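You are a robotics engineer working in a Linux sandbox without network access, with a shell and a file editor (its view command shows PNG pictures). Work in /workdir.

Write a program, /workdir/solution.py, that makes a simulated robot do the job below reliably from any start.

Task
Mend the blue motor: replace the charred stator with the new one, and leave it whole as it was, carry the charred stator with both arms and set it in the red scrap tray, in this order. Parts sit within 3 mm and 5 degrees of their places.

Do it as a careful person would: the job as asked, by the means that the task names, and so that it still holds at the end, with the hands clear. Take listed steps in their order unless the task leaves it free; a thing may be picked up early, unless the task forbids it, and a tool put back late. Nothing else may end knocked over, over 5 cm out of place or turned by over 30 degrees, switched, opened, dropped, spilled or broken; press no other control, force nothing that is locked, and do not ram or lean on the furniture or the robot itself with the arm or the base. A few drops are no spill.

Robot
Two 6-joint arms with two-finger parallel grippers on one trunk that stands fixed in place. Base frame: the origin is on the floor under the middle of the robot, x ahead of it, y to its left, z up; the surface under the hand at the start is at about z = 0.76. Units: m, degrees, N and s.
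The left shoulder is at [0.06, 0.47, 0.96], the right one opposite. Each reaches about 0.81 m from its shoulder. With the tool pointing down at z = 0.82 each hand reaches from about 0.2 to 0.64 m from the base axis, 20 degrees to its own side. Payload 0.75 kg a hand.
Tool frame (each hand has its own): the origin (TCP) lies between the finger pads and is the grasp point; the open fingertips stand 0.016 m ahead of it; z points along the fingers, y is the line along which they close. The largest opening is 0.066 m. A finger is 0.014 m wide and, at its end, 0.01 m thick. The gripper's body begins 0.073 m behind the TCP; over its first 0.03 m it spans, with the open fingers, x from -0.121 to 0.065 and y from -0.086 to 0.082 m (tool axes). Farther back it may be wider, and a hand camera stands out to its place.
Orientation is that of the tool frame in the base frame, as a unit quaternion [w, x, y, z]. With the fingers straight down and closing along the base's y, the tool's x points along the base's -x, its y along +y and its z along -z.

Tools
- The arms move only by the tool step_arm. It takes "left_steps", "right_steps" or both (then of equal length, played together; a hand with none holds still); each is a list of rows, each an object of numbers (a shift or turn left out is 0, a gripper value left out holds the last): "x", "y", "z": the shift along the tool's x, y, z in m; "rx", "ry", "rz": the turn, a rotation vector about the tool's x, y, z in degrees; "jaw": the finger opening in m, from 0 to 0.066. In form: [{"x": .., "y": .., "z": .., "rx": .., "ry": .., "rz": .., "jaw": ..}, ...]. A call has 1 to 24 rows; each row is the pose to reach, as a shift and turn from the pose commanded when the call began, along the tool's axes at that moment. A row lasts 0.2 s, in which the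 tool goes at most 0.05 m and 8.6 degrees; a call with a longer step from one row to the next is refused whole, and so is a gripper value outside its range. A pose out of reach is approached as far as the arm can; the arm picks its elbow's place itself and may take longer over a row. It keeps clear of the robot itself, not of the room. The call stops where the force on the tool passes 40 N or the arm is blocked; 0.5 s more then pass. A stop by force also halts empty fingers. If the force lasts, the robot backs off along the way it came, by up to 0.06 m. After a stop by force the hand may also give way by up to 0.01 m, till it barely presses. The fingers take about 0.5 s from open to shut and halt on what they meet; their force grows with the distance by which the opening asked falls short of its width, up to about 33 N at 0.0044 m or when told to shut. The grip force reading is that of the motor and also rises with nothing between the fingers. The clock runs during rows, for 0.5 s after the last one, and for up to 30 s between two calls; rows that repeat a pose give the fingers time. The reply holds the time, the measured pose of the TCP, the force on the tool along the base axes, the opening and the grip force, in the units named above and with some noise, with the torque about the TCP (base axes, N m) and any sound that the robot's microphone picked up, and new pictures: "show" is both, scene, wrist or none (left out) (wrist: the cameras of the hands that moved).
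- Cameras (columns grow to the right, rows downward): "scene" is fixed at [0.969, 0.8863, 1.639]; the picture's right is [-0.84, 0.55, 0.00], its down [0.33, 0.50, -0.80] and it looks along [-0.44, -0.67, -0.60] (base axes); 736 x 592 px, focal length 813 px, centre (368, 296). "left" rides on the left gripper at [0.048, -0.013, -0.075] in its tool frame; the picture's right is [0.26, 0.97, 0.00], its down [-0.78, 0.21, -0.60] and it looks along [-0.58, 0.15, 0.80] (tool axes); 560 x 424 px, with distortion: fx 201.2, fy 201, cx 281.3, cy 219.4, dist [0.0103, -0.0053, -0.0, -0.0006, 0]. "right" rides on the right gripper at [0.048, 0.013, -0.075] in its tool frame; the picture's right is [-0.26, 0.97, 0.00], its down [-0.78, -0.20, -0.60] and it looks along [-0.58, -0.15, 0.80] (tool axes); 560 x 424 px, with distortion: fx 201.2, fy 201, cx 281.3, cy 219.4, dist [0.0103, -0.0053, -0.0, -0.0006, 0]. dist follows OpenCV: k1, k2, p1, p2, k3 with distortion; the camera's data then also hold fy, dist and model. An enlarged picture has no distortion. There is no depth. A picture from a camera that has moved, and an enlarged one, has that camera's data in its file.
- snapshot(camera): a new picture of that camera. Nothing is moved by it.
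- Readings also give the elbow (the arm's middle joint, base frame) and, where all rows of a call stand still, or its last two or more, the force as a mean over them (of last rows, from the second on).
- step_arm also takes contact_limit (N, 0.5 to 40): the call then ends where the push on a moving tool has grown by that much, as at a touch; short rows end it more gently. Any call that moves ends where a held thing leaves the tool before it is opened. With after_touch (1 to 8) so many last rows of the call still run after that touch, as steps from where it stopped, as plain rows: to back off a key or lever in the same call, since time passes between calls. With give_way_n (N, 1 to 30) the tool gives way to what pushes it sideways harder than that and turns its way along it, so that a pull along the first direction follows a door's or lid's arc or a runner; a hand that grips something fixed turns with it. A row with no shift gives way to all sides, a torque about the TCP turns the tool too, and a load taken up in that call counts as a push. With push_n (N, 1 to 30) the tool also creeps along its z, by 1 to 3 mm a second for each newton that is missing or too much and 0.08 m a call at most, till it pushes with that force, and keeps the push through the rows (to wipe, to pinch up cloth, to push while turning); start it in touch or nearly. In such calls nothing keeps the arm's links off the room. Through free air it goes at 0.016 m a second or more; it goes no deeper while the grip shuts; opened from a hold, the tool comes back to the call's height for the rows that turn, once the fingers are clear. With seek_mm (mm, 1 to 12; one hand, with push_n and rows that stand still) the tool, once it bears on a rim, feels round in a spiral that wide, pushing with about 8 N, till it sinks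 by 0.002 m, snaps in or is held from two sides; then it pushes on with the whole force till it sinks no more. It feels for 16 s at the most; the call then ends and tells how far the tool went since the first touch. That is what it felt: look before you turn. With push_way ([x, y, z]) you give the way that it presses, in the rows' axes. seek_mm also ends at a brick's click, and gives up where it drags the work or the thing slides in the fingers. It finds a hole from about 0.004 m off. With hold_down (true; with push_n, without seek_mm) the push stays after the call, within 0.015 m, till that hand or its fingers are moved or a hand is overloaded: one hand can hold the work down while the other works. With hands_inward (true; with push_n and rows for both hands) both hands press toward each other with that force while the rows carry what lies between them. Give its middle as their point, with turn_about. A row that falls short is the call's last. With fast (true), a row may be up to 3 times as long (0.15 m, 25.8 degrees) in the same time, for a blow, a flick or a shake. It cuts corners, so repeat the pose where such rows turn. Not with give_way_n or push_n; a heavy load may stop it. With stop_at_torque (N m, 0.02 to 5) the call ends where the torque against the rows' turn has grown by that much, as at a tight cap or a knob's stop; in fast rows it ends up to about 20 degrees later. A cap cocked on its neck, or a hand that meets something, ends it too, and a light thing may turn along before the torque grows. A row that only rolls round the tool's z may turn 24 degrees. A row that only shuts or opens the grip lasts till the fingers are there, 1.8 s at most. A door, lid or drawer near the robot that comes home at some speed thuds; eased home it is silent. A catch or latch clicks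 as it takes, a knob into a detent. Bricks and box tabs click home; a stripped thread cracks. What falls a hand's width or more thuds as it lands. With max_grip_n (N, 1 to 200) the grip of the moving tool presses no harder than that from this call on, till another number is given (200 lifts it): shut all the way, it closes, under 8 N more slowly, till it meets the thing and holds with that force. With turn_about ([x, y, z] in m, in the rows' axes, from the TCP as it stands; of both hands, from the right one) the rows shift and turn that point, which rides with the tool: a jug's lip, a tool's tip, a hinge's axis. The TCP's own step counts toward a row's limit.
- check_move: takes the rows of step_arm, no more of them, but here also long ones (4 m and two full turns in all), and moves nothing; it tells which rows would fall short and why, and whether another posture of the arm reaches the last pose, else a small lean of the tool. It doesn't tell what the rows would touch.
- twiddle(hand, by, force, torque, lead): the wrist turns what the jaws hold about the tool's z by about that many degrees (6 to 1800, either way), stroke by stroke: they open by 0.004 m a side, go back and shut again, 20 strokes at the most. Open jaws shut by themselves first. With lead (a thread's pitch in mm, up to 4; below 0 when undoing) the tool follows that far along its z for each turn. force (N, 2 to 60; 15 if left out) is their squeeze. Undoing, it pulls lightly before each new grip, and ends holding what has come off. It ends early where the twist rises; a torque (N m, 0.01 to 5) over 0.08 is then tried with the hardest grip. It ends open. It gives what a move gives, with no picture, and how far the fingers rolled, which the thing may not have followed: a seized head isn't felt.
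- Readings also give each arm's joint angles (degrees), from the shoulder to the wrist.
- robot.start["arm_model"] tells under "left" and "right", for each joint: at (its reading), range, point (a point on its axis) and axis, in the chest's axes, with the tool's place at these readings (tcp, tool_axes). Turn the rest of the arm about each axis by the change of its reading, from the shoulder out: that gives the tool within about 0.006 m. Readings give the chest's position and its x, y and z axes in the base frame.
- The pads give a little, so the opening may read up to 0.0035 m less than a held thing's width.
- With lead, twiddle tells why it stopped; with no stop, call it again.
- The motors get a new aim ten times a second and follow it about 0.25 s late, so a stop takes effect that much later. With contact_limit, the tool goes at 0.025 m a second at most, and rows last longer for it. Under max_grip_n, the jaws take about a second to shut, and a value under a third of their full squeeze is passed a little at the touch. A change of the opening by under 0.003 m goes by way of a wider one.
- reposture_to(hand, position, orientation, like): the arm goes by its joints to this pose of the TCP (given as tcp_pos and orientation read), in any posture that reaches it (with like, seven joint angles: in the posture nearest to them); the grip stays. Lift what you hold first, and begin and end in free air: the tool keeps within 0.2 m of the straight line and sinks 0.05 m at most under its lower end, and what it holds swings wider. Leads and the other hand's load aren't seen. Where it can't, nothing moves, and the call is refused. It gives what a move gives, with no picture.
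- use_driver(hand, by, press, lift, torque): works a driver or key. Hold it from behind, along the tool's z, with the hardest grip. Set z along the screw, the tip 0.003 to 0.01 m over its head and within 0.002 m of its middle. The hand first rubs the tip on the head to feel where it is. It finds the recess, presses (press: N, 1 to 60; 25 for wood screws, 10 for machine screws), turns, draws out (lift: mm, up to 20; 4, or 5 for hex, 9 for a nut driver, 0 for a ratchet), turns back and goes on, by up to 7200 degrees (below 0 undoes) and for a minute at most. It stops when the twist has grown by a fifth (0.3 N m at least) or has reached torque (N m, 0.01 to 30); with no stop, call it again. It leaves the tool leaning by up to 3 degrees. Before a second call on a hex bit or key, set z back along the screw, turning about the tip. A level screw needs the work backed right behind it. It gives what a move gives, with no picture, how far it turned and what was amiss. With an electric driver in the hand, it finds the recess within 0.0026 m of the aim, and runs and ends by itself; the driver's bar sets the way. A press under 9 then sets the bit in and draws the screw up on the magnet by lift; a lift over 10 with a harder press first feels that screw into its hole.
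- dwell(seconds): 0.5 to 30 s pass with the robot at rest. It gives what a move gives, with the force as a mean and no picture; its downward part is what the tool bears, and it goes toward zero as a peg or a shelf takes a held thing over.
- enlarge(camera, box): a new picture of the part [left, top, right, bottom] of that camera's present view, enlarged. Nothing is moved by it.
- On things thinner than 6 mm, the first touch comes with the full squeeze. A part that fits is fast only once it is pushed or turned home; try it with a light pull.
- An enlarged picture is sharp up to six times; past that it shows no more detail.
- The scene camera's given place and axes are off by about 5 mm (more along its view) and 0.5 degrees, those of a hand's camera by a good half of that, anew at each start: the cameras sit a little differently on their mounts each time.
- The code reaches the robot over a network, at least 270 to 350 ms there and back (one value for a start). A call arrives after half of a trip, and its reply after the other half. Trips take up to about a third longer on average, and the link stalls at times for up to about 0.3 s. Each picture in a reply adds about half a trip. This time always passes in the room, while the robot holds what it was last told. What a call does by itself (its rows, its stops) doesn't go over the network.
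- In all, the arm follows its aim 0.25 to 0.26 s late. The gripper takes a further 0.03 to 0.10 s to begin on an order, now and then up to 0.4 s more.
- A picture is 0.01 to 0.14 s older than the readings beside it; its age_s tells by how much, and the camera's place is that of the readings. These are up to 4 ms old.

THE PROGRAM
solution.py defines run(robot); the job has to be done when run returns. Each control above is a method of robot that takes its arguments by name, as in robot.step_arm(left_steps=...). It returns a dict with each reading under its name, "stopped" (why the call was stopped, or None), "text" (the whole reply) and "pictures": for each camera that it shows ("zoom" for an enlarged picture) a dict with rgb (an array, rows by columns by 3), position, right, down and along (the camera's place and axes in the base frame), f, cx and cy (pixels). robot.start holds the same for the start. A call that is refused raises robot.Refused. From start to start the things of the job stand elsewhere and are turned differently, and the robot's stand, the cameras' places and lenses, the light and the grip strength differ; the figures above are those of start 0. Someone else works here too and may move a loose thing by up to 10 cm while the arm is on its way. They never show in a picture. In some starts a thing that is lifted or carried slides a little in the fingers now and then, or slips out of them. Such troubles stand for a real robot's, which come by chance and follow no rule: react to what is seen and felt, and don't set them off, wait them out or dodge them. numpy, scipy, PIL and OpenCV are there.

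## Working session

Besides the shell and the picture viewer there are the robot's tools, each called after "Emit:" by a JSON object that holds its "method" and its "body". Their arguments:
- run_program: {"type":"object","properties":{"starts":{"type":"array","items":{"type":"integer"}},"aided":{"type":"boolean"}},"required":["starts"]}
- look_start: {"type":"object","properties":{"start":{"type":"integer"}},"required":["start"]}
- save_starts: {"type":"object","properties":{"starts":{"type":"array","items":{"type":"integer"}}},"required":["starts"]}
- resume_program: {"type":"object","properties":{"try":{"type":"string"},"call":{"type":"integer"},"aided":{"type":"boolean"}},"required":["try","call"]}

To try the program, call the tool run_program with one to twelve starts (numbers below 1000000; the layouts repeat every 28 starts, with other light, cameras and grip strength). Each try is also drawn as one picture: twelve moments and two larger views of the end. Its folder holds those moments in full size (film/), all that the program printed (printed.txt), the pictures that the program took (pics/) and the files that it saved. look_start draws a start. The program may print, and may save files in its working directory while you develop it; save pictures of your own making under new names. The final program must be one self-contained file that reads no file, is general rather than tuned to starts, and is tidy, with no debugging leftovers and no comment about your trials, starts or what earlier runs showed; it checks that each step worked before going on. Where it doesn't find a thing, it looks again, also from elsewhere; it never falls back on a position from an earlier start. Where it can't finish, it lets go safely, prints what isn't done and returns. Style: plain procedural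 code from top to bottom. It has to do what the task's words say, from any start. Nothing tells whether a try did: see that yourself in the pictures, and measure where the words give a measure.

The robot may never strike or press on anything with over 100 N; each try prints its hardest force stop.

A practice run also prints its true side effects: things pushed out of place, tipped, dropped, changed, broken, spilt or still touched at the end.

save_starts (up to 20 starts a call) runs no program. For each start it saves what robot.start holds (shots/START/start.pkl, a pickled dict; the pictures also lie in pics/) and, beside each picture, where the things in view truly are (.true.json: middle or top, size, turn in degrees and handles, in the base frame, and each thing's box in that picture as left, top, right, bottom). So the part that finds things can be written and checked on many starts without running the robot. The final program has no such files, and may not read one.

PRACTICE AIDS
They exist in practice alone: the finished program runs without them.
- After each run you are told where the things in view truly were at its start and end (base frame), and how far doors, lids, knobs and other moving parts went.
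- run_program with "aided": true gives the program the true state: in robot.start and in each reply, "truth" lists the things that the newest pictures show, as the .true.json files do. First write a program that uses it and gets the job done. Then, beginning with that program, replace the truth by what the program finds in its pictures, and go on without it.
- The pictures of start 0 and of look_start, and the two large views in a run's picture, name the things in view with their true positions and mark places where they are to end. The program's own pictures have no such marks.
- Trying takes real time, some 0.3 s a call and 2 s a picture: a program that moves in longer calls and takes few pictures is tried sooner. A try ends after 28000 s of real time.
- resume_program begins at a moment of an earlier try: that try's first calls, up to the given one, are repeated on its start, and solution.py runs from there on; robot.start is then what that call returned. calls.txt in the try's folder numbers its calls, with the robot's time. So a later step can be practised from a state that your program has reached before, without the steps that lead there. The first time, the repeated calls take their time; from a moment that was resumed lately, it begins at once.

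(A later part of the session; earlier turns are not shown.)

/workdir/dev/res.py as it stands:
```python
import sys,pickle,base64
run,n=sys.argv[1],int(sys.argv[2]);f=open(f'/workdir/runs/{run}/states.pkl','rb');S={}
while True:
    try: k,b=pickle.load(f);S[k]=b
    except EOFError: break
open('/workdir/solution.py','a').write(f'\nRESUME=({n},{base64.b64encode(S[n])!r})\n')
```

Emit:
{"method": "resume_program", "body": {"try": "runs/019_start7", "call": 85, "aided": true}}

```text
start 7: the program ran to its end; ended at 174 s after 13 calls; force stops 0; side effects: mf new is still touched; picture: runs/020_start7/film.png
truly, at the start (base frame, m): blue fan bottom cover middle [0.49, -0.181, 0.778], turned -71.0 degrees; new stator middle [0.526, 0.032, 0.853], turned -88.0 degrees; blue fan top cover middle [0.49, -0.181, 0.818], turned -71.0 degrees; charred stator middle [0.49, -0.181, 0.837], turned -71.0 degrees; scrap top [0.52, 0.256, 0.764], turned -95.0 degrees; stator rest middle [0.526, 0.032, 0.775], turned -88.0 degrees; red scrap tray middle [0.52, 0.256, 0.777], turned -95.0 degrees; wire brush middle [0.685, 0.17, 0.78], turned 87.0 degrees
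truly, at the end (base frame, m): blue fan bottom cover middle [0.415, -0.108, 0.778], turned -72.0 degrees; new stator middle [0.55, 0.004, 0.857], turned -86.0 degrees; blue fan rotor ring middle [0.415, -0.108, 0.793], turned -72.0 degrees; blue fan top cover middle [0.484, -0.353, 0.782], turned -104.0 degrees; charred stator middle [0.434, 0.061, 0.832], turned -60.0 degrees; scrap top [0.52, 0.256, 0.764], turned -95.0 degrees; stator rest middle [0.55, 0.002, 0.775], turned -90.0 degrees; tare key middle [0.704, -0.142, 0.781], slid to -0.0 (shut 0.0, open 0.002); wire brush middle [0.685, 0.17, 0.78], turned 87.0 degrees; paint brush middle [0.75, 0.13, 0.768], turned 98.0 degrees; red scrap tray middle [0.52, 0.256, 0.777], turned -95.0 degrees; fan canopy middle [0.835, -0.067, 0.785], turned 90.0 degrees; wire scale middle [0.794, -0.175, 0.777], turned 70.0 degrees; steel scale pan middle [0.86, -0.204, 0.816], turned 90.0 degrees; steel mesh middle [0.92, 0.05, 0.762], turned 90.0 degrees; turn counter middle [0.942, -0.107, 0.827], turned to 0.0 degrees (shut 0.0, open 360.0)
truly, parts that move: tare key slides from 0 (shut) to 2 (open) mm: -0 at the start, -0 to -0 on the way, -0 at the end; turn counter turns from 0 (shut) to 360 (open) degrees: 0 at the start, 0 to 0 on the way, 0 at the end
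=0.0148 g=20 lag=[ 5  0 36] w=[1.1, 18.9, 1.7]
       [43.0, 41.7, 0.0, 68.4, 1.1, 18.9, 1.7] [-0.22, -0.27, -0.01]
up r t=163.6 p=[0.5464 0.0136 0.8715] a=[-72.7  -1.8  -0.5] F=[12.3, 13.4, -15.7] o=0.0144 g=21 lag=[ 5  0 39] w=[-0.2, -21.9, -0.6]
       [44.8, 47.5, 0.0, 81.4, -0.2, -21.9, -0.6] [0.15, -0.21, 0.0]
     T new stator [0.554, 0.004, 0.855] y-87.0 t1 | stator rest [0.553, 0.004, 0.775] y-87.0 t0 | arred stator [0.434, 0.061, 0.832] y-60.0 t0
up l t=165.1 p=[0.5569 0.0051 0.9178] a=[-49.9  -1.   -1.3] F=[0.7, -1.8, -14.3] o=0.0148 g=20 lag=[ 6 -1 45] w=[1.1, 20.5, 1.8]
       [43.0, 41.6, 0.0, 67.7, 1.1, 20.5, 1.8] [-0.24, -0.21, 0.04]
up r t=165.1 p=[0.5456 0.0136 0.8732] a=[-72.3  -1.8  -0.5] F=[15.8, 17.0, -18.6] o=0.0144 g=20 lag=[ 5  0 48] w=[-0.5, -21.0, -0.3]
       [44.8, 47.1, 0.0, 81.5, -0.5, -21.0, -0.3] [0.18, -0.18, -0.09]
     T new stator [0.553, 0.004, 0.856] y-87.0 t1 | stator rest [0.552, 0.003, 0.775] y-87.0 t0 | arred stator [0.434, 0.061, 0.832] y-60.0 t0
up l t=166.5 p=[0.5558 0.005  0.9187] a=[-49.2  -1.   -1.5] F=[6.4, -6.6, -16.0] o=0.0149 g=20 lag=[ 7  0 54] w=[1.0, 21.6, 2.0]
       [43.1, 41.6, 0.0, 67.2, 1.0, 21.6, 2.0] [-0.3, -0.17, 0.04]
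up r t=166.5 p=[0.5447 0.0135 0.874 ] a=[-71.4  -1.9  -0.7] F=[15.7, 15.5, -20.1] o=0.0144 g=20 lag=[ 6  0 57] w=[-0.5, -19.8, -0.6]
       [44.9, 46.7, 0.0, 81.5, -0.5, -19.8, -0.6] [0.18, -0.25, -0.05]
     T new stator [0.552, 0.004, 0.857] y-87.0 t1 | stator rest [0.551, 0.003, 0.775] y-88.0 t0 | arred stator [0.434, 0.061, 0.832] y-60.0 t0
up l t=168.0 p=[0.5544 0.0053 0.9198] a=[-48.2  -0.9  -1.5] F=[6.3, -6.8, -19.2] o=0.0148 g=20 lag=[ 8 -1 63] w=[1.0, 23.4, 2.0]
       [43.1, 41.5, 0.0, 66.5, 1.0, 23.4, 2.0] [-0.29, -0.15, 0.04]
up r t=168.0 p=[0.5437 0.0136 0.875 ] a=[-70.6  -1.8  -0.9] F=[16.1, 16.6, -20.9] o=0.0144 g=20 lag=[ 7  0 66] w=[-0.4, -18.7, -0.9]
       [45.0, 46.3, 0.0, 81.4, -0.4, -18.7, -0.9] [0.12, -0.25, -0.01]
     T new stator [0.551, 0.004, 0.858] y-87.0 t1 | stator rest [0.551, 0.003, 0.775] y-89.0 t0 | arred stator [0.434, 0.061, 0.832] y-60.0 t0
   V 19 t=168.0 up 
   V 20 t=168.0 up 
   V 21 t=168.0 left 
   V 22 t=168.0 right 
stopped in row 1 (left hand): the force on the tool changed by as much as was asked; the commanded pose now lies on the row's line, as far along as the tool got
stopped in row 1 (right hand): the force on the tool changed by as much as was asked; the commanded pose now lies on the row's line, as far along as the tool got
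```

```bash
cd /workdir; ls; ls dev; wc -l dev/*.py; ls runs/020_start7 | head -50
```

```text
__pycache__
dev
pics
runs
shots
solution.py
start0
dbg.py
e1.py
e2.py
e3.py
e4.py
e5.py
e6.py
e7.py
edge.py
f1.py
f2.py
g1.py
io_.py
m1.png
m2.png
mk.sh
mont.py
p0_head.py
p1_vision.py
p2_camera.py
p3_motion.py
p5_hands.py
res.py
t1.py
t2.py
tab.py
vt.py
x1.py
x2.py
x3.py
x4.py
x5.py
x6.py
x7.py
x8.py
x9.py
xlib.py
   55 dev/dbg.py
   26 dev/e1.py
   12 dev/e2.py
   32 dev/e3.py
   44 dev/e4.py
   20 dev/e5.py
   35 dev/e6.py
   10 dev/e7.py
   16 dev/edge.py
   12 dev/f1.py
   30 dev/f2.py
   33 dev/g1.py
    7 dev/io_.py
   16 dev/mont.py
    7 dev/p0_head.py
  307 dev/p1_vision.py
   24 dev/p2_camera.py
  166 dev/p3_motion.py
  139 dev/p5_hands.py
    6 dev/res.py
   11 dev/t1.py
   10 dev/t2.py
   12 dev/tab.py
   20 dev/vt.py
   17 dev/x1.py
   29 dev/x2.py
   25 dev/x3.py
    9 dev/x4.py
   18 dev/x5.py
   25 dev/x6.py
   11 dev/x7.py
    4 dev/x8.py
   31 dev/x9.py
   55 dev/xlib.py
 1274 total
calls.txt
film
film.png
pics
printed.txt
solution.py
states.pkl
v019.jpg
v020.jpg
v021.jpg
v022.jpg
```

```bash
cd /workdir; cat dev/p0_head.py dev/p1_vision.py dev/p2_camera.py
```

```text
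"""Mend the blue fan motor and take the charred stator to the scrap tray with both arms."""
import cv2
import numpy as np
from scipy.spatial.transform import Rotation

UP = np.array([0.0, 0.0, 1.0])
BENCH = 0.76


# ---------------------------------------------------------------- geometry
# A pose is a pair (point, rotation matrix). A part's origin is the middle of its foot.

def unit(v):
    return v / (np.linalg.norm(v, axis=-1, keepdims=True) + 1e-12)


def spin(vector):
    return Rotation.from_rotvec(vector).as_matrix()


def about_z(degrees):
    return spin(UP * np.radians(degrees))


def swing(a, b):
    """The smallest rotation that takes the direction a to the direction b."""
    axis = np.cross(a, b)
    return spin(unit(axis) * np.arctan2(np.linalg.norm(axis), a @ b))


def compose(a, b):
    return a[0] + a[1] @ b[0], a[1] @ b[1]


def inverse(a):
    return -a[1].T @ a[0], a[1].T


def angle_between(a, b):
    return np.degrees(np.arccos(np.clip(unit(a) @ unit(b), -1, 1)))


def wrap(degrees, period=360):
    return (degrees + period / 2) % period - period / 2


def heading(v):
    return np.degrees(np.arctan2(v[1], v[0]))


def flat(v):
    return np.array([v[0], v[1], 0.0])


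def project(cam, points):
    d = points - cam["position"]
    depth = np.maximum(d @ cam["along"], 1e-3)
    x, y = d @ cam["right"] / depth, d @ cam["down"] / depth
    if "dist" in cam:
        k1, k2, p1, p2, _ = cam["dist"]
        r2 = np.minimum(x * x + y * y, 4.0)
        gain = 1 + k1 * r2 + k2 * r2 * r2
        x, y = (x * gain + 2 * p1 * x * y + p2 * (r2 + 2 * x * x),
                y * gain + p1 * (r2 + 2 * y * y) + 2 * p2 * x * y)
    return np.stack([cam["cx"] + cam["f"] * x, cam["cy"] + cam.get("fy", cam["f"]) * y], -1)


def sample(image, uv):
    """Bilinear values of an image at pixel places of any shape; zero outside it."""
    points = uv.reshape(-1, 2).astype(np.float32)
    count = len(points)
    padded = np.zeros((-(-max(count, 1) // 1024) * 1024, 2), np.float32)
    padded[:count] = points
    values = cv2.remap(image, padded.reshape(-1, 1024, 2), None, cv2.INTER_LINEAR)
    return values.reshape((-1,) + image.shape[2:])[:count].reshape(uv.shape[:-1] + image.shape[2:])


# ---------------------------------------------------------------- the parts' shapes
# circles: (radius, height, weight); walls: (radius, bottom, top, weight);
# solid: cones (bottom, top, lower radius, upper radius) that hide what lies behind;
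# paint: rings (radius, height, colour, weight) that show that colour (or, weighted below zero, don't).

COVER = dict(
    circles=[(0.0975, 0.005, 1), (0.098, 0.0005, 0.5), (0.0855, 0.0125, 0.7), (0.086, 0.005, 0.5),
             (0.049, 0.027, 1), (0.0215, 0.0435, 2), (0.022, 0.0325, 1), (0.010, 0.044, 3)],
    walls=[(0.022, 0.033, 0.043, 1)],
    solid=[(0, 0.005, 0.098, 0.098), (0.005, 0.0125, 0.086, 0.086), (0.0125, 0.027, 0.086, 0.049),
           (0.027, 0.0325, 0.049, 0.022), (0.0325, 0.044, 0.022, 0.022)],
    paint=[(0.092, 0.005, "blue", 1), (0.075, 0.017, "blue", 1), (0.058, 0.024, "blue", 1),
           (0.036, 0.030, "blue", 1), (0.112, 0.005, "blue", -1)])
SHAFT_IN_COVER = dict(circles=[(0.007, 0.1135, 3)], walls=[(0.0075, 0.046, 0.112, 1.5)],
                      solid=[(0.044, 0.114, 0.0075, 0.0075)], paint=[])
MOTOR = {key: COVER[key] + SHAFT_IN_COVER[key] for key in COVER}
HOUSING = dict(
    circles=[(0.097, 0.036, 1), (0.098, 0.0325, 0.5), (0.0815, 0.0435, 1), (0.070, 0.045, 1)],
    walls=[],
    solid=[(0, 0.022, 0.03, 0.086), (0.022, 0.032, 0.086, 0.086), (0.032, 0.036, 0.098, 0.098),
           (0.036, 0.045, 0.082, 0.082)],
    paint=[(0.075, 0.045, "pink", 3), (0.090, 0.036, "pink", -1), (0.062, 0.045, "pink", -1)])
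STATOR = dict(
    circles=[(0.0675, 0.037, 1), (0.0675, 0.019, 0.7), (0.049, 0.042, 0.5), (0.016, 0.068, 2),
             (0.016, 0.058, 1), (0.007, 0.1445, 3)],
    walls=[(0.0075, 0.072, 0.143, 2), (0.016, 0.059, 0.067, 1), (0.0675, 0.02, 0.036, 1)],
    solid=[(0, 0.019, 0.016, 0.016), (0.019, 0.037, 0.0675, 0.0675), (0.037, 0.042, 0.064, 0.061),
           (0.058, 0.068, 0.016, 0.016), (0.042, 0.145, 0.0075, 0.0075)],
    paint=[(0.057, 0.042, "copper", 1), (0.041, 0.041, "copper", 2), (0.026, 0.038, "copper", -1),
           (0.08, 0.037, "copper", -1)])


def circle(radius, height, count):
    a = np.linspace(0, 2 * np.pi, count, endpoint=False)
    return (np.stack([radius * np.cos(a), radius * np.sin(a), np.full(count, height)], 1),
            np.stack([-np.sin(a), np.cos(a), np.zeros(count)], 1))


def hidden_by(shape, pose, points, eye):
    """Which of the points a part hides from the eye."""
    points, eye = (points - pose[0]) @ pose[1], (eye - pose[0]) @ pose[1]
    way = eye - points
    length = np.linalg.norm(way, axis=1, keepdims=True)
    steps = np.minimum(np.arange(0.002, 0.24, 0.002)[None], length)
    ray = points[:, None] + steps[..., None] * (way / length)[:, None]
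    r, z = np.hypot(ray[..., 0], ray[..., 1]), ray[..., 2]
    inside = np.zeros(r.shape, bool)
    for z0, z1, r0, r1 in shape["solid"]:
        inside |= (z > z0) & (z < z1 - 0.0007) & (r < r0 + (r1 - r0) * (z - z0) / (z1 - z0) - 0.0007)
    for half_x, half_y, z0, z1 in shape.get("blocks", []):
        inside |= ((abs(ray[..., 0]) < half_x - 0.001) & (abs(ray[..., 1]) < half_y - 0.001)
                   & (z > z0) & (z < z1 - 0.001))
    return inside.any(1)


def visible(view, shape, pose, local, others):
    world = pose[0] + local @ pose[1].T
    eye = view["position"]
    seen = (sample(view["clear"], project(view, world)) > 0.99) & ((world - eye) @ view["along"] > 0.015)
    for other_shape, other_pose in [(shape, pose)] + list(others):
        seen &= ~hidden_by(other_shape, other_pose, world, eye)
    return seen


def outline(view, shape, pose, others=()):
    """Points, tangents and weights of the part's edges that this view shows."""
    eye = (view["position"] - pose[0]) @ pose[1]
    pieces = []
    for radius, height, weight in shape["circles"]:
        pieces.append(circle(radius, height, int(14 + radius * 750)) + (weight,))
    lines = list(shape.get("lines", []))
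    for radius, z0, z1, weight in shape["walls"]:
        distance = np.hypot(eye[0], eye[1])
        if distance > radius * 1.5:
            for side in (-1, 1):
                a = np.arctan2(eye[1], eye[0]) + side * np.arccos(radius / distance)
                x, y = radius * np.cos(a), radius * np.sin(a)
                lines.append(((x, y, z0), (x, y, z1), weight))
    for a, b, weight in lines:
        a, b = np.array(a), np.array(b)
        count = int(3 + np.linalg.norm(b - a) / shape.get("pitch", 0.005))
        pieces.append((np.linspace(a, b, count), np.tile(unit(b - a), (count, 1)), weight))
    points, tangents = (np.concatenate([piece[k] for piece in pieces]) for k in (0, 1))
    weights = np.concatenate([np.full(len(piece[0]), float(piece[2])) for piece in pieces])
    seen = visible(view, shape, pose, points, others)
    return points[seen], tangents[seen], weights[seen]


def paint_points(view, shape, pose, others=()):
    """Points of the part that this view shows, with each one's colour index and weight."""
    rings = [(circle(radius, height, 36)[0], colour, weight) for radius, height, colour, weight in shape["paint"]]
    rings += shape.get("patches", [(np.zeros((0, 3)), "red", 0)])
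    points = np.concatenate([ring[0] for ring in rings])
    colours = np.concatenate([np.full(len(ring[0]), ring[1]) for ring in rings])
    weights = np.concatenate([np.full(len(ring[0]), float(ring[2])) for ring in rings])
    seen = visible(view, shape, pose, points + UP * 0.002, others)
    return points[seen], colours[seen], weights[seen]


# ---------------------------------------------------------------- pictures
# Colours: (hue in degrees, hue spread, least and greatest saturation).

COLOURS = dict(blue=(213, 16, 0.25, 1.0), pink=(352, 20, 0.14, 0.58), copper=(20, 12, 0.42, 1.0),
               red=(4, 11, 0.50, 1.0), wood=(33, 9, 0.42, 1.0))


def prepare(picture):
    """A picture with the maps that the fitting needs."""
    view = dict(picture)
    rgb = picture["rgb"].astype(np.float32) / 255
    view["tone"] = cv2.GaussianBlur(np.sqrt(rgb + 0.01), (0, 0), 0.7)
    dx, dy = cv2.Sobel(view["tone"], -1, 1, 0) / 8, cv2.Sobel(view["tone"], -1, 0, 1) / 8
    xx, yy, xy = (dx * dx).sum(2), (dy * dy).sum(2), (dx * dy).sum(2)
    strength = cv2.GaussianBlur(xx + yy, (0, 0), 1.5) + 0.012 ** 2
    view["edges"] = np.dstack([xx - yy, 2 * xy]) / strength[..., None]
    smooth = cv2.GaussianBlur(rgb, (0, 0), 1.0)
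    hue, saturation, value = cv2.split(cv2.cvtColor(smooth, cv2.COLOR_RGB2HSV))
    for colour, (middle, spread, low, high) in COLOURS.items():
        view[colour] = (np.clip(2 - abs(wrap(hue - middle)) / spread * 1.3, 0, 1)
                        * np.clip((saturation - low) / 0.1 + 0.5, 0, 1)
                        * np.clip((high - saturation) / 0.1 + 0.5 + (high == 1), 0, 1)
                        * np.clip(value / 0.1 - 0.5, 0, 1))
    view["clear"] = np.zeros(rgb.shape[:2], np.float32)
    view["clear"][2:-2, 2:-2] = 1
    return view


def blurred(view, name, blur):
    if (name, blur) not in view:
        view[name, blur] = cv2.GaussianBlur(view[name], (0, 0), blur)
    return view[name, blur]


def nudge(pose, steps):
    """Poses shifted by steps[..., :3] and turned by steps[..., 3:] about the part's middle."""
    turn = spin(steps[..., 3:]) @ pose[1]
    return pose[0] + (pose[1][:, 2] - turn[..., 2]) * 0.04 + steps[..., :3], turn


def placed(poses, local):
    return poses[0][..., None, :] + local @ np.swapaxes(poses[1], -1, -2)


def pixel_slopes(view, pose, steps, points):
    """Where points of a nudged part lie in the picture, and how they move with each further step."""
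    uv = project(view, placed(nudge(pose, steps + np.eye(7, 6, -1) * 1e-5), points))
    return uv[0], (uv[1:] - uv[0]) / 1e-5


def edge_normals(view, pose, points, tangents):
    along = project(view, placed(pose, points + tangents * 1e-4)) - project(view, placed(pose, points))
    return unit(along)[:, ::-1] * [1, -1]


def doubt(view, pose, shift, rise, lean, aim):
    """Covariance of a part's pose: its own shift, rise (m) and lean, and the camera's aim (degrees)."""
    arm = np.cross(pose[0] + UP * 0.04 - view["position"], np.eye(3))
    camera = np.vstack([arm, np.eye(3)]) * np.radians(aim)
    own = np.array([shift, shift, rise, np.radians(lean), np.radians(lean), 0]) + 1e-5
    return camera @ camera.T + np.diag(own ** 2)


def search(view, shape, pose, cover, others=()):
    """The nudge of a guessed pose that suits the picture best, by an annealed random search."""
    random = np.random.default_rng(0)
    prior, parents, reach, rounds = np.linalg.inv(cover), np.zeros((1, 6)), None, 0
    while reach is None or reach > 0.8:
        if rounds % 3 == 0:
            centre = parents[0]
            points, tangents, weights = outline(view, shape, nudge(pose, centre), others)
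            spots, colours, tints = paint_points(view, shape, nudge(pose, centre), others)
            if len(points) < 12:
                break
            uv, slopes = pixel_slopes(view, pose, centre, np.vstack([points, spots]))
            n, count = edge_normals(view, nudge(pose, centre), points, tangents), len(points)
            facing = np.stack([n[:, 0] ** 2 - n[:, 1] ** 2, 2 * n[:, 0] * n[:, 1]], 1) * weights[:, None]
            across = (slopes[:, :count] * n).sum(-1)
            metric = across * weights @ across.T / weights.sum()
            reach = reach or 2 * np.sqrt(np.trace(metric @ cover)) + 1
        spread = np.linalg.cholesky(np.linalg.inv(prior * (1 + 0.3 * rounds) + metric / reach ** 2))
        size = 1500 if rounds < 3 else 500
        steps = parents[random.integers(len(parents), size=size)] + random.standard_normal((size, 6)) @ spread.T
        steps[:len(parents)] = parents
        moved = (uv.ravel() + (steps - centre) @ slopes.reshape(6, -1)).reshape(size, -1, 2)
        blur = int(np.clip(2 ** np.round(np.log2(reach * 0.35)), 1, 8))
        score = (sample(blurred(view, "edges", blur), moved[:, :count]).reshape(size, -1) @ facing.ravel()
                 * blur ** 0.7 / max(weights.sum(), 30))
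        for colour in set(colours):
            pick = np.flatnonzero(colours == colour)
            score += (sample(blurred(view, colour, blur), moved[:, count + pick]) @ tints[pick]
                      / max(tints[tints > 0].sum(), 20))
        score -= 0.004 * (steps @ prior * steps).sum(1)
        parents = steps[np.argsort(-score)[:16]]
        reach, rounds = reach * 0.72, rounds + 1
    return parents[0]


def edge_offsets(view, uv, normals, reach):
    """How far along its normal each point's edge lies, in pixels, and how clear it is."""
    t = np.arange(-reach - 1.0, reach + 1.01, 0.5)
    line = uv[:, None] + t[None, :, None] * normals[:, None]
    side = normals[:, None, ::-1] * [1, -1]
    tone = sum(sample(view["tone"], line + k * side) for k in (-1.5, 0, 1.5)) / 3
    slope = np.linalg.norm(tone[:, 2:] - tone[:, :-2], axis=-1)
    before, at, after = slope[:, :-2], slope[:, 1:-1], slope[:, 2:]
    t = t[2:-2]
    merit = np.where((at >= before) & (at > after), np.sqrt(at) * np.exp(-(t / reach) ** 2), 0)
    rows, k = np.arange(len(uv)), merit.argmax(1)
    before, at, after = before[rows, k], at[rows, k], after[rows, k]
    offset = t[k] + 0.25 * np.clip((after - before) / (2 * at - before - after + 1e-9), -1, 1)
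    return offset, np.where(merit[rows, k] > 0, np.clip(at / 0.02 - 0.3, 0, 1), 0)


def fit(view, shape, guess, cover, others=()):
    """A part's pose in a picture, with the share of its edges and of its paint that bear it out."""
    total, prior, share = search(view, shape, guess, cover, others), np.linalg.inv(cover), 0.0
    pose = nudge(guess, total)
    scale = np.clip(view["f"] / np.linalg.norm(pose[0] + UP * 0.04 - view["position"]) / 1800, 1, 2)
    points, tangents, weights = outline(view, shape, pose, others)
    if len(points) < 12:
        return pose, 0.0, 0.0
    for reach in (3, 3, 2, 2):
        uv, slopes = pixel_slopes(view, guess, total, points)
        normals = edge_normals(view, pose, points, tangents)
        offset, clear = edge_offsets(view, uv, normals, np.round(reach * scale))
        across, step = (slopes * normals).sum(-1), np.zeros(6)
        for _ in range(4):
            miss = (offset - step @ across) / scale
            w = weights * clear / (1 + (miss / (0.3 * reach)) ** 2) / (3 * scale) ** 2
            step = np.linalg.solve(across * w @ across.T + prior, across * w @ offset - prior @ total)
        total = total + step
        pose = nudge(guess, total)
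        share = (weights * clear) @ (abs(miss) < 1.0) / max(weights.sum(), 40)
    spots, colours, tints = paint_points(view, shape, pose, others)
    uv = project(view, placed(pose, spots))
    paint = sum(sample(view[colour], uv[colours == colour]) @ tints[colours == colour] for colour in set(colours))
    return pose, float(share), float(paint / max(tints[tints > 0].sum(), 20))
# ---------------------------------------------------------------- the hands' own fingers in their cameras

def finger_edges(opening):
    """The fingers' outer edges as seen from the hand's camera, in the tool frame."""
    lines = []
    for side in (-1, 1):
        def at(x, y, z):
            return (x + 0.0034, side * (opening / 2 + y), z - 0.0006)
        lines += [(at(-0.0051, 0, 0.016), at(0.0051, 0, 0.016), 3),
                  (at(-0.0051, 0, 0.016), at(-0.0152, 0.0027, -0.014), 1),
                  (at(0.0051, 0.0017, 0.016), at(0.0114, 0.014, -0.014), 1)]
    return dict(circles=[], walls=[], solid=[], lines=lines, paint=[], pitch=0.0015)


def hide_fingers(view, tool, opening):
    """Marks the part of a hand camera's picture that its own fingers fill."""
    for side in (-1, 1):
        corners = np.array([(-0.0065, -0.001, 0.0175), (0.0065, -0.001, 0.0175), (0.0065, 0.003, 0.0175),
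                            (0.013, 0.016, -0.014), (0.016, 0.034, -0.032), (0.012, 0.042, -0.046),
                            (-0.036, 0.005, -0.075), (0.012, 0.004, -0.075), (0, 0.04, -0.075)])
        corners[:, 1] = side * (corners[:, 1] + opening / 2)
        corners[:, 0] += 0.0034
        hull = cv2.convexHull(np.clip(project(view, placed(tool, corners)), -3000, 3000).astype(np.int32))
        cv2.fillConvexPoly(view["clear"], hull, 0)
```

```bash
cd /workdir; cat dev/p3_motion.py dev/p5_hands.py dev/dbg.py dev/e6.py dev/e7.py dev/mk.sh res.py
```

```text
# ---------------------------------------------------------------- the robot

SHOULDER = {"left": np.array([0.06, 0.47, 0.96]), "right": np.array([0.06, -0.47, 0.96])}
OPEN = 0.066
now = {}        # the robot's newest readings
aim = {}        # by hand: the pose last commanded
mount = {}      # by hand: how far its fingers lie from where its camera's data put them
slant = {}      # by hand: the rotation, in its own axes, from its orientation as read to its true one


def note(reply):
    now.update(reply)
    return reply


def tool(hand):
    w, x, y, z = now[hand + "_orientation"]
    return np.array(now[hand + "_tcp_pos"]), Rotation.from_quat([x, y, z, w]).as_matrix()


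def true_tool(hand):
    return tool(hand)[0], tool(hand)[1] @ slant[hand]


def force(hand):
    return np.array(now[hand + "_wrist_force"])


def opening(hand):
    return now[hand + "_opening"]


def pointing(yaw, pitch):
    """Fingers pitched forward from straight down, toward the heading yaw, closing level."""
    return about_z(yaw) @ spin([0, -np.radians(pitch), 0]) @ np.diag([-1.0, 1.0, -1.0])


def bearing(hand, point):
    return heading(point - SHOULDER[hand])


def arm_shape(hand, point, pitch):
    """How far the wrist is from the shoulder, and how much it is bent down, for a hand at a point."""
    wrist = point - 0.2 * pointing(bearing(hand, point), pitch)[:, 2] - SHOULDER[hand]
    span = np.linalg.norm(wrist)
    forearm = 90 + np.degrees(np.arcsin(wrist[2] / span) - np.arccos(min(span / 0.606, 1)))
    return span, forearm - pitch


def easy_pitch(hand, points, least=0):
    """The steepest pitch with which the arm reaches the points without stretching out."""
    return next((pitch for pitch in range(least, 80)
                 if max(arm_shape(hand, point, pitch)[0] for point in points) < 0.55), 80)


def bent_pitch(hand, points):
    """The flattest pitch with which the wrist stays clearly bent down at all the points."""
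    return next((pitch for pitch in range(62, 0, -1)
                 if min(arm_shape(hand, point, pitch)[1] for point in points) > 9), 0)


def wrist_angles(hand, pose):
    """Pitch, lean out of the arm's plane, and roll of a hand's pose."""
    plain = pointing(bearing(hand, pose[0]), 0)
    return Rotation.from_matrix(plain.T @ pose[1]).as_euler("YXZ", degrees=True)


def wrist_pose(hand, point, angles):
    return point, pointing(bearing(hand, point), 0) @ Rotation.from_euler("YXZ", angles, degrees=True).as_matrix()


def command(robot, targets, speed, jaw=None, **options):
    """Sends the hands together to commanded poses, at so many m a row; tells why they stopped short."""
    ends, count = {}, 1
    for hand, target in targets.items():
        ends[hand] = a, b = wrist_angles(hand, aim[hand]), wrist_angles(hand, target)
        turn = np.linalg.norm(b - a) + 1.2 * abs(bearing(hand, target[0]) - bearing(hand, aim[hand][0]))
        count = int(np.ceil(max(count, np.linalg.norm(target[0] - aim[hand][0]) / speed, turn / 7.5)))
    steps, reached = {}, {}
    for hand, (a, b) in ends.items():
        steps[hand + "_steps"] = rows = []
        for part in np.arange(1, min(count, 24) + 1) / count:
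            reached[hand] = wrist_pose(hand, aim[hand][0] + part * (targets[hand][0] - aim[hand][0]), a + part * (b - a))
            by, turn = compose(inverse(aim[hand]), reached[hand])
            rows.append(dict(zip(("x", "y", "z", "rx", "ry", "rz"),
                                 np.r_[by, Rotation.from_matrix(turn).as_rotvec(degrees=True)].tolist())))
        if jaw is not None:
            rows[0]["jaw"] = jaw
    reply = note(robot.step_arm(**steps, **options))
    for hand in targets:
        astray = reply["stopped"] or hand + " hand out of reach" in reply["text"]
        aim[hand] = tool(hand) if astray else reached[hand]
    if reply["stopped"] or count <= 24:
        return reply["stopped"]
    return command(robot, targets, speed, **options)


def in_plane(hand, point, turn):
    """A pitched hand is yawed into its arm's plane: only there can the wrist pass through straight."""
    if turn[2, 2] > -0.9:
        turn = about_z(bearing(hand, point) - heading(turn[:, 2])) @ turn
    return point, turn


def move(robot, goals, speed=0.03, **options):
    """Takes the hands to true poses, allowing for how they trail their commands."""
    targets = {}
    for hand, (point, turn) in goals.items():
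        here, facing = true_tool(hand)
        targets[hand] = in_plane(hand, aim[hand][0] + point - here, turn @ facing.T @ aim[hand][1])
    return command(robot, targets, speed, **options)


def shift(robot, hands, by, speed=0.01, **options):
    """Shifts the hands' commands by a vector."""
    return command(robot, {hand: in_plane(hand, aim[hand][0] + by, aim[hand][1]) for hand in hands}, speed, **options)


def jaws(robot, hands, width, **options):
    return command(robot, {hand: aim[hand] for hand in hands}, 1, width, **options)


# ---------------------------------------------------------------- looking

def hand_view(robot, hand):
    """A new picture from a hand's camera, placed by the fingers' mount and the hand's true orientation."""
    view = prepare(note(robot.snapshot(camera=hand))["pictures"][hand])
    point, turn = tool(hand)
    error = turn @ slant[hand] @ turn.T
    view["position"] = point + error @ (view["position"] - point - turn @ mount[hand])
    for axis in ("right", "down", "along"):
        view[axis] = error @ view[axis]
    hide_fingers(view, true_tool(hand), opening(hand))
    return view


def calibrate_mount(hand, picture):
    point, turn = tool(hand)
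    pose, share, _ = fit(prepare(picture), finger_edges(opening(hand)), (point, turn),
                         np.diag([0.003] * 3 + [1e-4] * 3) ** 2)
    mount[hand] = (pose[0] - point) @ turn
    return share


def close_view(robot, point, half=0.14):
    """An enlarged picture of what the scene camera shows around a point."""
    scene = now["scene"]
    u, v = project(scene, point)
    size = scene["f"] * half / ((point - scene["position"]) @ scene["along"]) * np.array([1, 0.8])
    limit = np.array(scene["rgb"].shape[1::-1])
    corner = np.clip([u, v] - size, 0, limit - 2 * size)
    box = [int(x) for x in np.r_[corner, corner + 2 * size]]
    return prepare(note(robot.enlarge(camera="scene", box=box))["pictures"]["zoom"])


def sight(robot, hand, shape, foot, unsure=0.004, aim=1.5, others=()):
    """Where an upright part stands for this hand; its uprightness corrects the hand's slant."""
    view = hand_view(robot, hand)
    guess = (foot, np.eye(3))
    pose, share, paint = fit(view, shape, guess, doubt(view, guess, unsure, min(unsure, 0.008), 0.3, aim), others)
    show(view, [(shape, pose)], hand, share, paint)
    if share < 0.35:
        return None
    level = swing(pose[1][:, 2], UP)
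    slant[hand] = tool(hand)[1].T @ level @ true_tool(hand)[1]
    return tool(hand)[0] + level @ (pose[0] - tool(hand)[0])
# ---------------------------------------------------------------- moving things

BOTH = ("left", "right")
CRUISE = 1.0        # height at which an empty hand clears every part
world = {}


def facing_pose(hand, point, pitch):
    return point, pointing(bearing(hand, point), pitch)


def travel(robot, goals, jaw=OPEN):
    """Up, across, and no lower than the cruising height."""
    low = {hand: (flat(tool(hand)[0]) + UP * CRUISE, true_tool(hand)[1])
           for hand in goals if tool(hand)[0][2] < CRUISE - 0.02}
    if low:
        move(robot, low, 0.025)
    move(robot, {hand: (flat(point) + UP * max(point[2], CRUISE), turn) for hand, (point, turn) in goals.items()},
         0.035, jaw=jaw)


def stand_by(robot, hands):
    travel(robot, {hand: facing_pose(hand, SHOULDER[hand] * [1, 0.75, 1] + [0.3, 0, 0.08], 5) for hand in hands})


def settle(robot, goals, tolerance=0.0012, speed=0.01, **options):
    for _ in range(4):
        move(robot, goals, speed, **options)
        options.pop("jaw", None)
        if max(np.linalg.norm(tool(hand)[0] - goals[hand][0]) for hand in goals) < tolerance:
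            break


def grip_hub(robot, shape, foot, pitch, yaw=None):
    hand = "right"
    turn = facing_pose(hand, foot, pitch)[1]
    travel(robot, {hand: (foot + UP * 0.19 + 0.015 * unit(flat(foot - SHOULDER[hand])), turn)})
    foot = sight(robot, hand, shape, foot, 0.012, 3)
    for height in (0.14, 0.075):
        move(robot, {hand: (foot + UP * height, turn)}, 0.02)
        foot = sight(robot, hand, shape, foot)
    tip = foot + UP * 0.036
    goal = tip - 0.011 * turn[:, 2] - 0.0034 * turn[:, 0]
    settle(robot, {hand: (goal + UP * 0.006, turn)}, 0.002, jaw=0.056)
    rep(hand, "over hub"); print(goal)
    for _ in range(5):
        before = tool(hand)[0][2]
        shift(robot, [hand], -UP * 0.006 + flat(goal - tool(hand)[0]), 0.004)
        rep(hand, "down")
        if tool(hand)[0][2] > before - 0.002 and force(hand)[2] > 5:
            break
    jaws(robot, [hand], 0)
    rep(hand, "hub")
    return foot


def slide(robot, hand, by, speed=0.006):
    """Drags what the hand holds over the bench, without turning it or changing how it bears on it."""
    goal, turn = tool(hand)[0] + by, true_tool(hand)[1]
    for _ in range(3):
        miss = flat(goal - tool(hand)[0])
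        if np.linalg.norm(miss) > 0.003:
            command(robot, {hand: (aim[hand][0] + miss, aim[hand][1])}, speed)
            rep(hand, "slide")


def shaft_pose(hand, foot, grip, back=0.0):
    height, pitch = grip[hand]
    turn = pointing(bearing(hand, foot), pitch)
    return foot + UP * (height + back * 0.4) - back * unit(flat(turn[:, 2])) - 0.002 * turn[:, 0], turn


def grip_shaft(robot, foot, grip):
    travel(robot, {hand: shaft_pose(hand, foot, grip, 0.07) for hand in grip})
    move(robot, {hand: shaft_pose(hand, foot, grip, 0.06) for hand in grip}, 0.02)
    seen = {hand: sight(robot, hand, STATOR, foot, 0.01, 3) for hand in grip}
    move(robot, {hand: shaft_pose(hand, seen[hand], grip, 0.025) for hand in grip}, 0.012, jaw=0.04)
    seen = {hand: sight(robot, hand, STATOR, seen[hand]) for hand in grip}
    settle(robot, {hand: shaft_pose(hand, seen[hand], grip) for hand in grip}, 0.002)
    for hand in grip:
        rep(hand, "at shaft"); print(shaft_pose(hand, seen[hand], grip)[0])
    jaws(robot, grip, 0)


def middle():
    return (tool("left")[0] + tool("right")[0]) / 2


def glide(robot, held, by, speed=0.003):
    """Shifts both hands alike, each keeping the pitch and roll with which it took hold."""
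    goals = {hand: wrist_pose(hand, tool(hand)[0] + by, held[hand]) for hand in BOTH}
    stopped = move(robot, goals, speed)
    for hand in BOTH:
        rep(hand, "  glide")
    tr(world["held"])
    return stopped


def two_hand_grip(source, target, upper):
    lower = "left" if upper == "right" else "right"
    return {upper: (0.133, bent_pitch(upper, [source + UP * 0.133, target + UP * 0.133])), lower: (0.087, 76)}


def carry(robot, source, target, upper, clear):
    grip = two_hand_grip(source, target, upper)
    print(grip)
    grip_shaft(robot, source, grip)
    held = {hand: wrist_angles(hand, true_tool(hand)) for hand in BOTH}
    offset = middle() - source
    mark("gripped")
    glide(robot, held, UP * 0.035, 0.004)
    top = flat(source) + UP * clear
    for _ in range(4):
        miss = top + offset - middle()
        if miss[2] < 0.004:
            break
        glide(robot, held, miss, 0.004)
    mark("lifted")
    for _ in range(3):
        miss = flat(target + offset - middle())
        if np.linalg.norm(miss) < 0.003:
            break
        glide(robot, held, miss)
    mark("over")
    return held, offset


def lower(robot, held, offset, target, step=0.012):
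    for _ in range(14):
        before = middle()
        glide(robot, held, flat(target + offset - before) - UP * step, 0.003)
        if middle()[2] > before[2] - step / 3 and force("left")[2] + force("right")[2] > 14:
            break


def let_go(robot, hands):
    jaws(robot, hands, 0.04)
    move(robot, {hand: (tool(hand)[0] + UP * 0.02 - 0.04 * unit(flat(tool(hand)[1][:, 2])), true_tool(hand)[1])
                 for hand in hands}, 0.01)
# ---- development only
np.set_printoptions(precision=4,suppress=True,linewidth=200)
TRUTH={};COUNT=[0]
TOP,BOT,CH,NEW,REST_,TRAY_='blue fan top cover','blue fan bottom cover','charred stator','new stator','stator rest','red scrap tray'
_note=note
def note(r):
    for t in r.get('truth') or []: TRUTH[t['name']]=t
    if 'out of reach' in r.get('text',''): print('   REACH',r['time'],[l[:200] for l in r['text'].split('\n') if 'out of reach' in l])
    if r.get('stopped'): print('   STOP',r['time'],r['stopped'][:150])
    if 'sound' in r.get('text','') or 'click' in r.get('text','') or 'thud' in r.get('text',''):
        print('   SOUND',r['time'],[l for l in r['text'].split('\n') if 'sound' in l or 'click' in l or 'thud' in l])
    return _note(r)
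def foot(n):
    t=TRUTH[n];return np.array([t['centre'][0],t['centre'][1],t['foot_top_z'][0]])
def tr(*names):
    print('     T',' | '.join(f"{n[-12:]} {TRUTH[n]['centre']} y{TRUTH[n].get('yaw')} t{TRUTH[n].get('tilt')}" for n in names if n in TRUTH))
def rep(h,tag=''):
    p,R=true_tool(h)
    print(f"{tag} {h[0]} t={now['time']} p={p} a={wrist_angles(h,(p,R)).round(1)} F={now[h+'_wrist_force']} o={opening(h)} g={now[h+'_gripper_force']:.0f} lag={((aim[h][0]-p)*1000).round().astype(int)} w={now[h+'_joint angles'][4:]}")
def show(view,items,tag='',*info):
    COUNT[0]+=1;scale=1.15 if view['rgb'].shape[1]<600 else 0.88
    im=cv2.resize(view['rgb'][...,::-1],None,fx=scale,fy=scale,interpolation=cv2.INTER_CUBIC)
    for k,(shape,pose) in enumerate(items):
        pts=outline(view,shape,pose,[i for i in items if i[1] is not pose])[0]
        for u in (project(view,placed(pose,pts))+0.5)*scale-0.5: cv2.circle(im,tuple(int(round(x*8)) for x in u),8,[(0,255,0),(0,255,255),(255,0,255),(255,255,0)][k%4],-1,cv2.LINE_AA,3)
    txt=f"{COUNT[0]} t={now.get('time')} {tag} "+' '.join(f'{x:.2f}' for x in info)
    cv2.putText(im,txt,(3,16),0,0.55,(0,0,0),3);cv2.putText(im,txt,(3,16),0,0.55,(0,255,255),1)
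    cv2.imwrite(f'v{COUNT[0]:03d}.jpg',im,[1,88])
    print('   V',txt,*[f'{p[0]} lean {np.degrees(p[1][:2,2]).round(1)}' for s,p in items])
def begin(robot):
    note(robot.start);now['scene']=robot.start['pictures']['scene']
    for h in SHOULDER:
        slant[h]=np.eye(3);aim[h]=tool(h);print('mount',h,calibrate_mount(h,robot.start['pictures'][h]),mount[h])
import pickle,base64,copy
SAVED={};RESUME=None
class Proxy:
    def __init__(s,robot,n=0): s.robot=robot;s.n=n;s.start=robot.start;s.Refused=robot.Refused
    def __getattr__(s,name):
        def f(**kw):
            SAVED[s.n]=pickle.dumps(dict(aim=aim,mount=mount,slant=slant,world=globals().get('world',{}),TRUTH=TRUTH,COUNT=COUNT[0],scene={k:v for k,v in now.get('scene',{}).items() if k in('position','right','down','along','f','cx','cy')}))
            s.n+=1;CALLS[0]=s.n
            with open('states.pkl','ab') as o: pickle.dump((s.n-1,SAVED[s.n-1]),o)
            return getattr(s.robot,name)(**kw)
        return f
CALLS=[0]
def mark(tag): print(f'== {tag} call {CALLS[0]} t={now["time"]}')
def resume(robot):
    n,blob=RESUME;st=pickle.loads(base64.b64decode(blob));note(robot.start)
    aim.update(st['aim']);mount.update(st['mount']);slant.update(st['slant']);TRUTH.update(st['TRUTH']);COUNT[0]=st['COUNT']
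    if 'world' in globals(): world.update(st['world'])
    now['scene']=dict(st['scene'],rgb=np.zeros((592,736,3),np.uint8));CALLS[0]=n
    return Proxy(robot,n)
_begin=begin
def begin(robot):
    _begin(robot);return Proxy(robot)
def run(robot):
    robot=begin(robot);e=0.385;h='right'
    M=np.array([e+0.05,-0.12,BENCH]);R=np.array([e+0.175,0,0.781]);P=np.array([e+0.045,0.06,BENCH]);C=np.array([e+0.11,-0.37,BENCH])
    stand_by(robot,BOTH)
    f=foot(NEW);g={'left':(0.09,easy_pitch('left',[f+UP*0.09,R+UP*0.09],30))};print(g)
    grip_shaft(robot,f,g);slide(robot,'left',flat(R-foot(REST_))*1.03,0.003);let_go(robot,['left']);tr(NEW,REST_);stand_by(robot,['left'])
    mark('motor')
    f=foot(TOP);pitch=easy_pitch(h,[f+UP*0.05,M+UP*0.22],5);print(pitch)
    grip_hub(robot,MOTOR,f,pitch);slide(robot,h,flat(M-f));tr(TOP,BOT)
    mark('pop')
    p0,turn=true_tool(h)
    for k in range(10):
        shift(robot,[h],UP*0.006+0.7*flat(p0-tool(h)[0]),0.003);rep(h,'pull');tr(TOP,BOT)
        if tool(h)[0][2]>p0[2]+0.006: break
    for z in (0.03,0.07,0.135):
        move(robot,{h:(p0+UP*z,turn)},0.005);rep(h,'lift');tr(TOP,BOT,CH)
    show(close_view(robot,M+UP*0.1,0.18),[],'open');show(hand_view(robot,h),[],'held')
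    d=flat(C-M)
    move(robot,{h:(p0+d+UP*0.135,about_z(bearing(h,C)-bearing(h,M))@turn)},0.012);rep(h,'over')
    move(robot,{h:(p0+d+UP*-0.02,true_tool(h)[1])},0.01);rep(h,'low');tr(TOP)
    for k in range(6):
        z=tool(h)[0][2];shift(robot,[h],-UP*0.008,0.004);rep(h,'set');tr(TOP)
        if tool(h)[0][2]>z-0.002 and force(h)[2]>4: break
    jaws(robot,[h],0.06);tr(TOP,BOT,CH)
    mark('carry1')
    world['held']=CH
    held,offset=carry(robot,foot(CH),P,'right',0.82)
    show(close_view(robot,M+UP*0.05,0.18),[],'empty')
    lower(robot,held,offset,P);let_go(robot,BOTH);tr(CH,BOT)
    show(hand_view(robot,'left'),[],'stands');show(close_view(robot,P+UP*0.05,0.15),[],'stands')
    mark('carry2')
    world['held']=NEW
    held,offset=carry(robot,foot(NEW),foot(BOT),'left',0.822)
    show(hand_view(robot,'left'),[],'over');show(close_view(robot,M+UP*0.05,0.2),[],'over');tr(NEW,BOT,CH,REST_)
    mark('end');robot.dwell(seconds=0.5)
def run(robot):
    robot=resume(robot)
    for k in range(7):
        shift(robot,BOTH,UP*0.01,0.004)
        for h in BOTH: rep(h,'up');print('      ',now[h+'_joint angles'],now[h+'_wrist_torque'])
        tr(NEW,REST_,CH)
    show(close_view(robot,foot(NEW)+UP*0.07,0.2),[],'up');show(close_view(robot,foot(NEW)+UP*0.02,0.1),[],'up')
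    for h in BOTH: show(hand_view(robot,h),[],h)
    print(robot.step_arm(left_steps=[{'z':-0.003}],contact_limit=0.5)['stopped'])
    print(robot.step_arm(right_steps=[{'z':-0.003}],contact_limit=0.5)['stopped'])
#!/bin/bash
cd /workdir/dev; cat p[0-9]_*.py dbg.py "$@" > ../solution.py; python3 -m py_compile ../solution.pycat: res.py: No such file or directory
```

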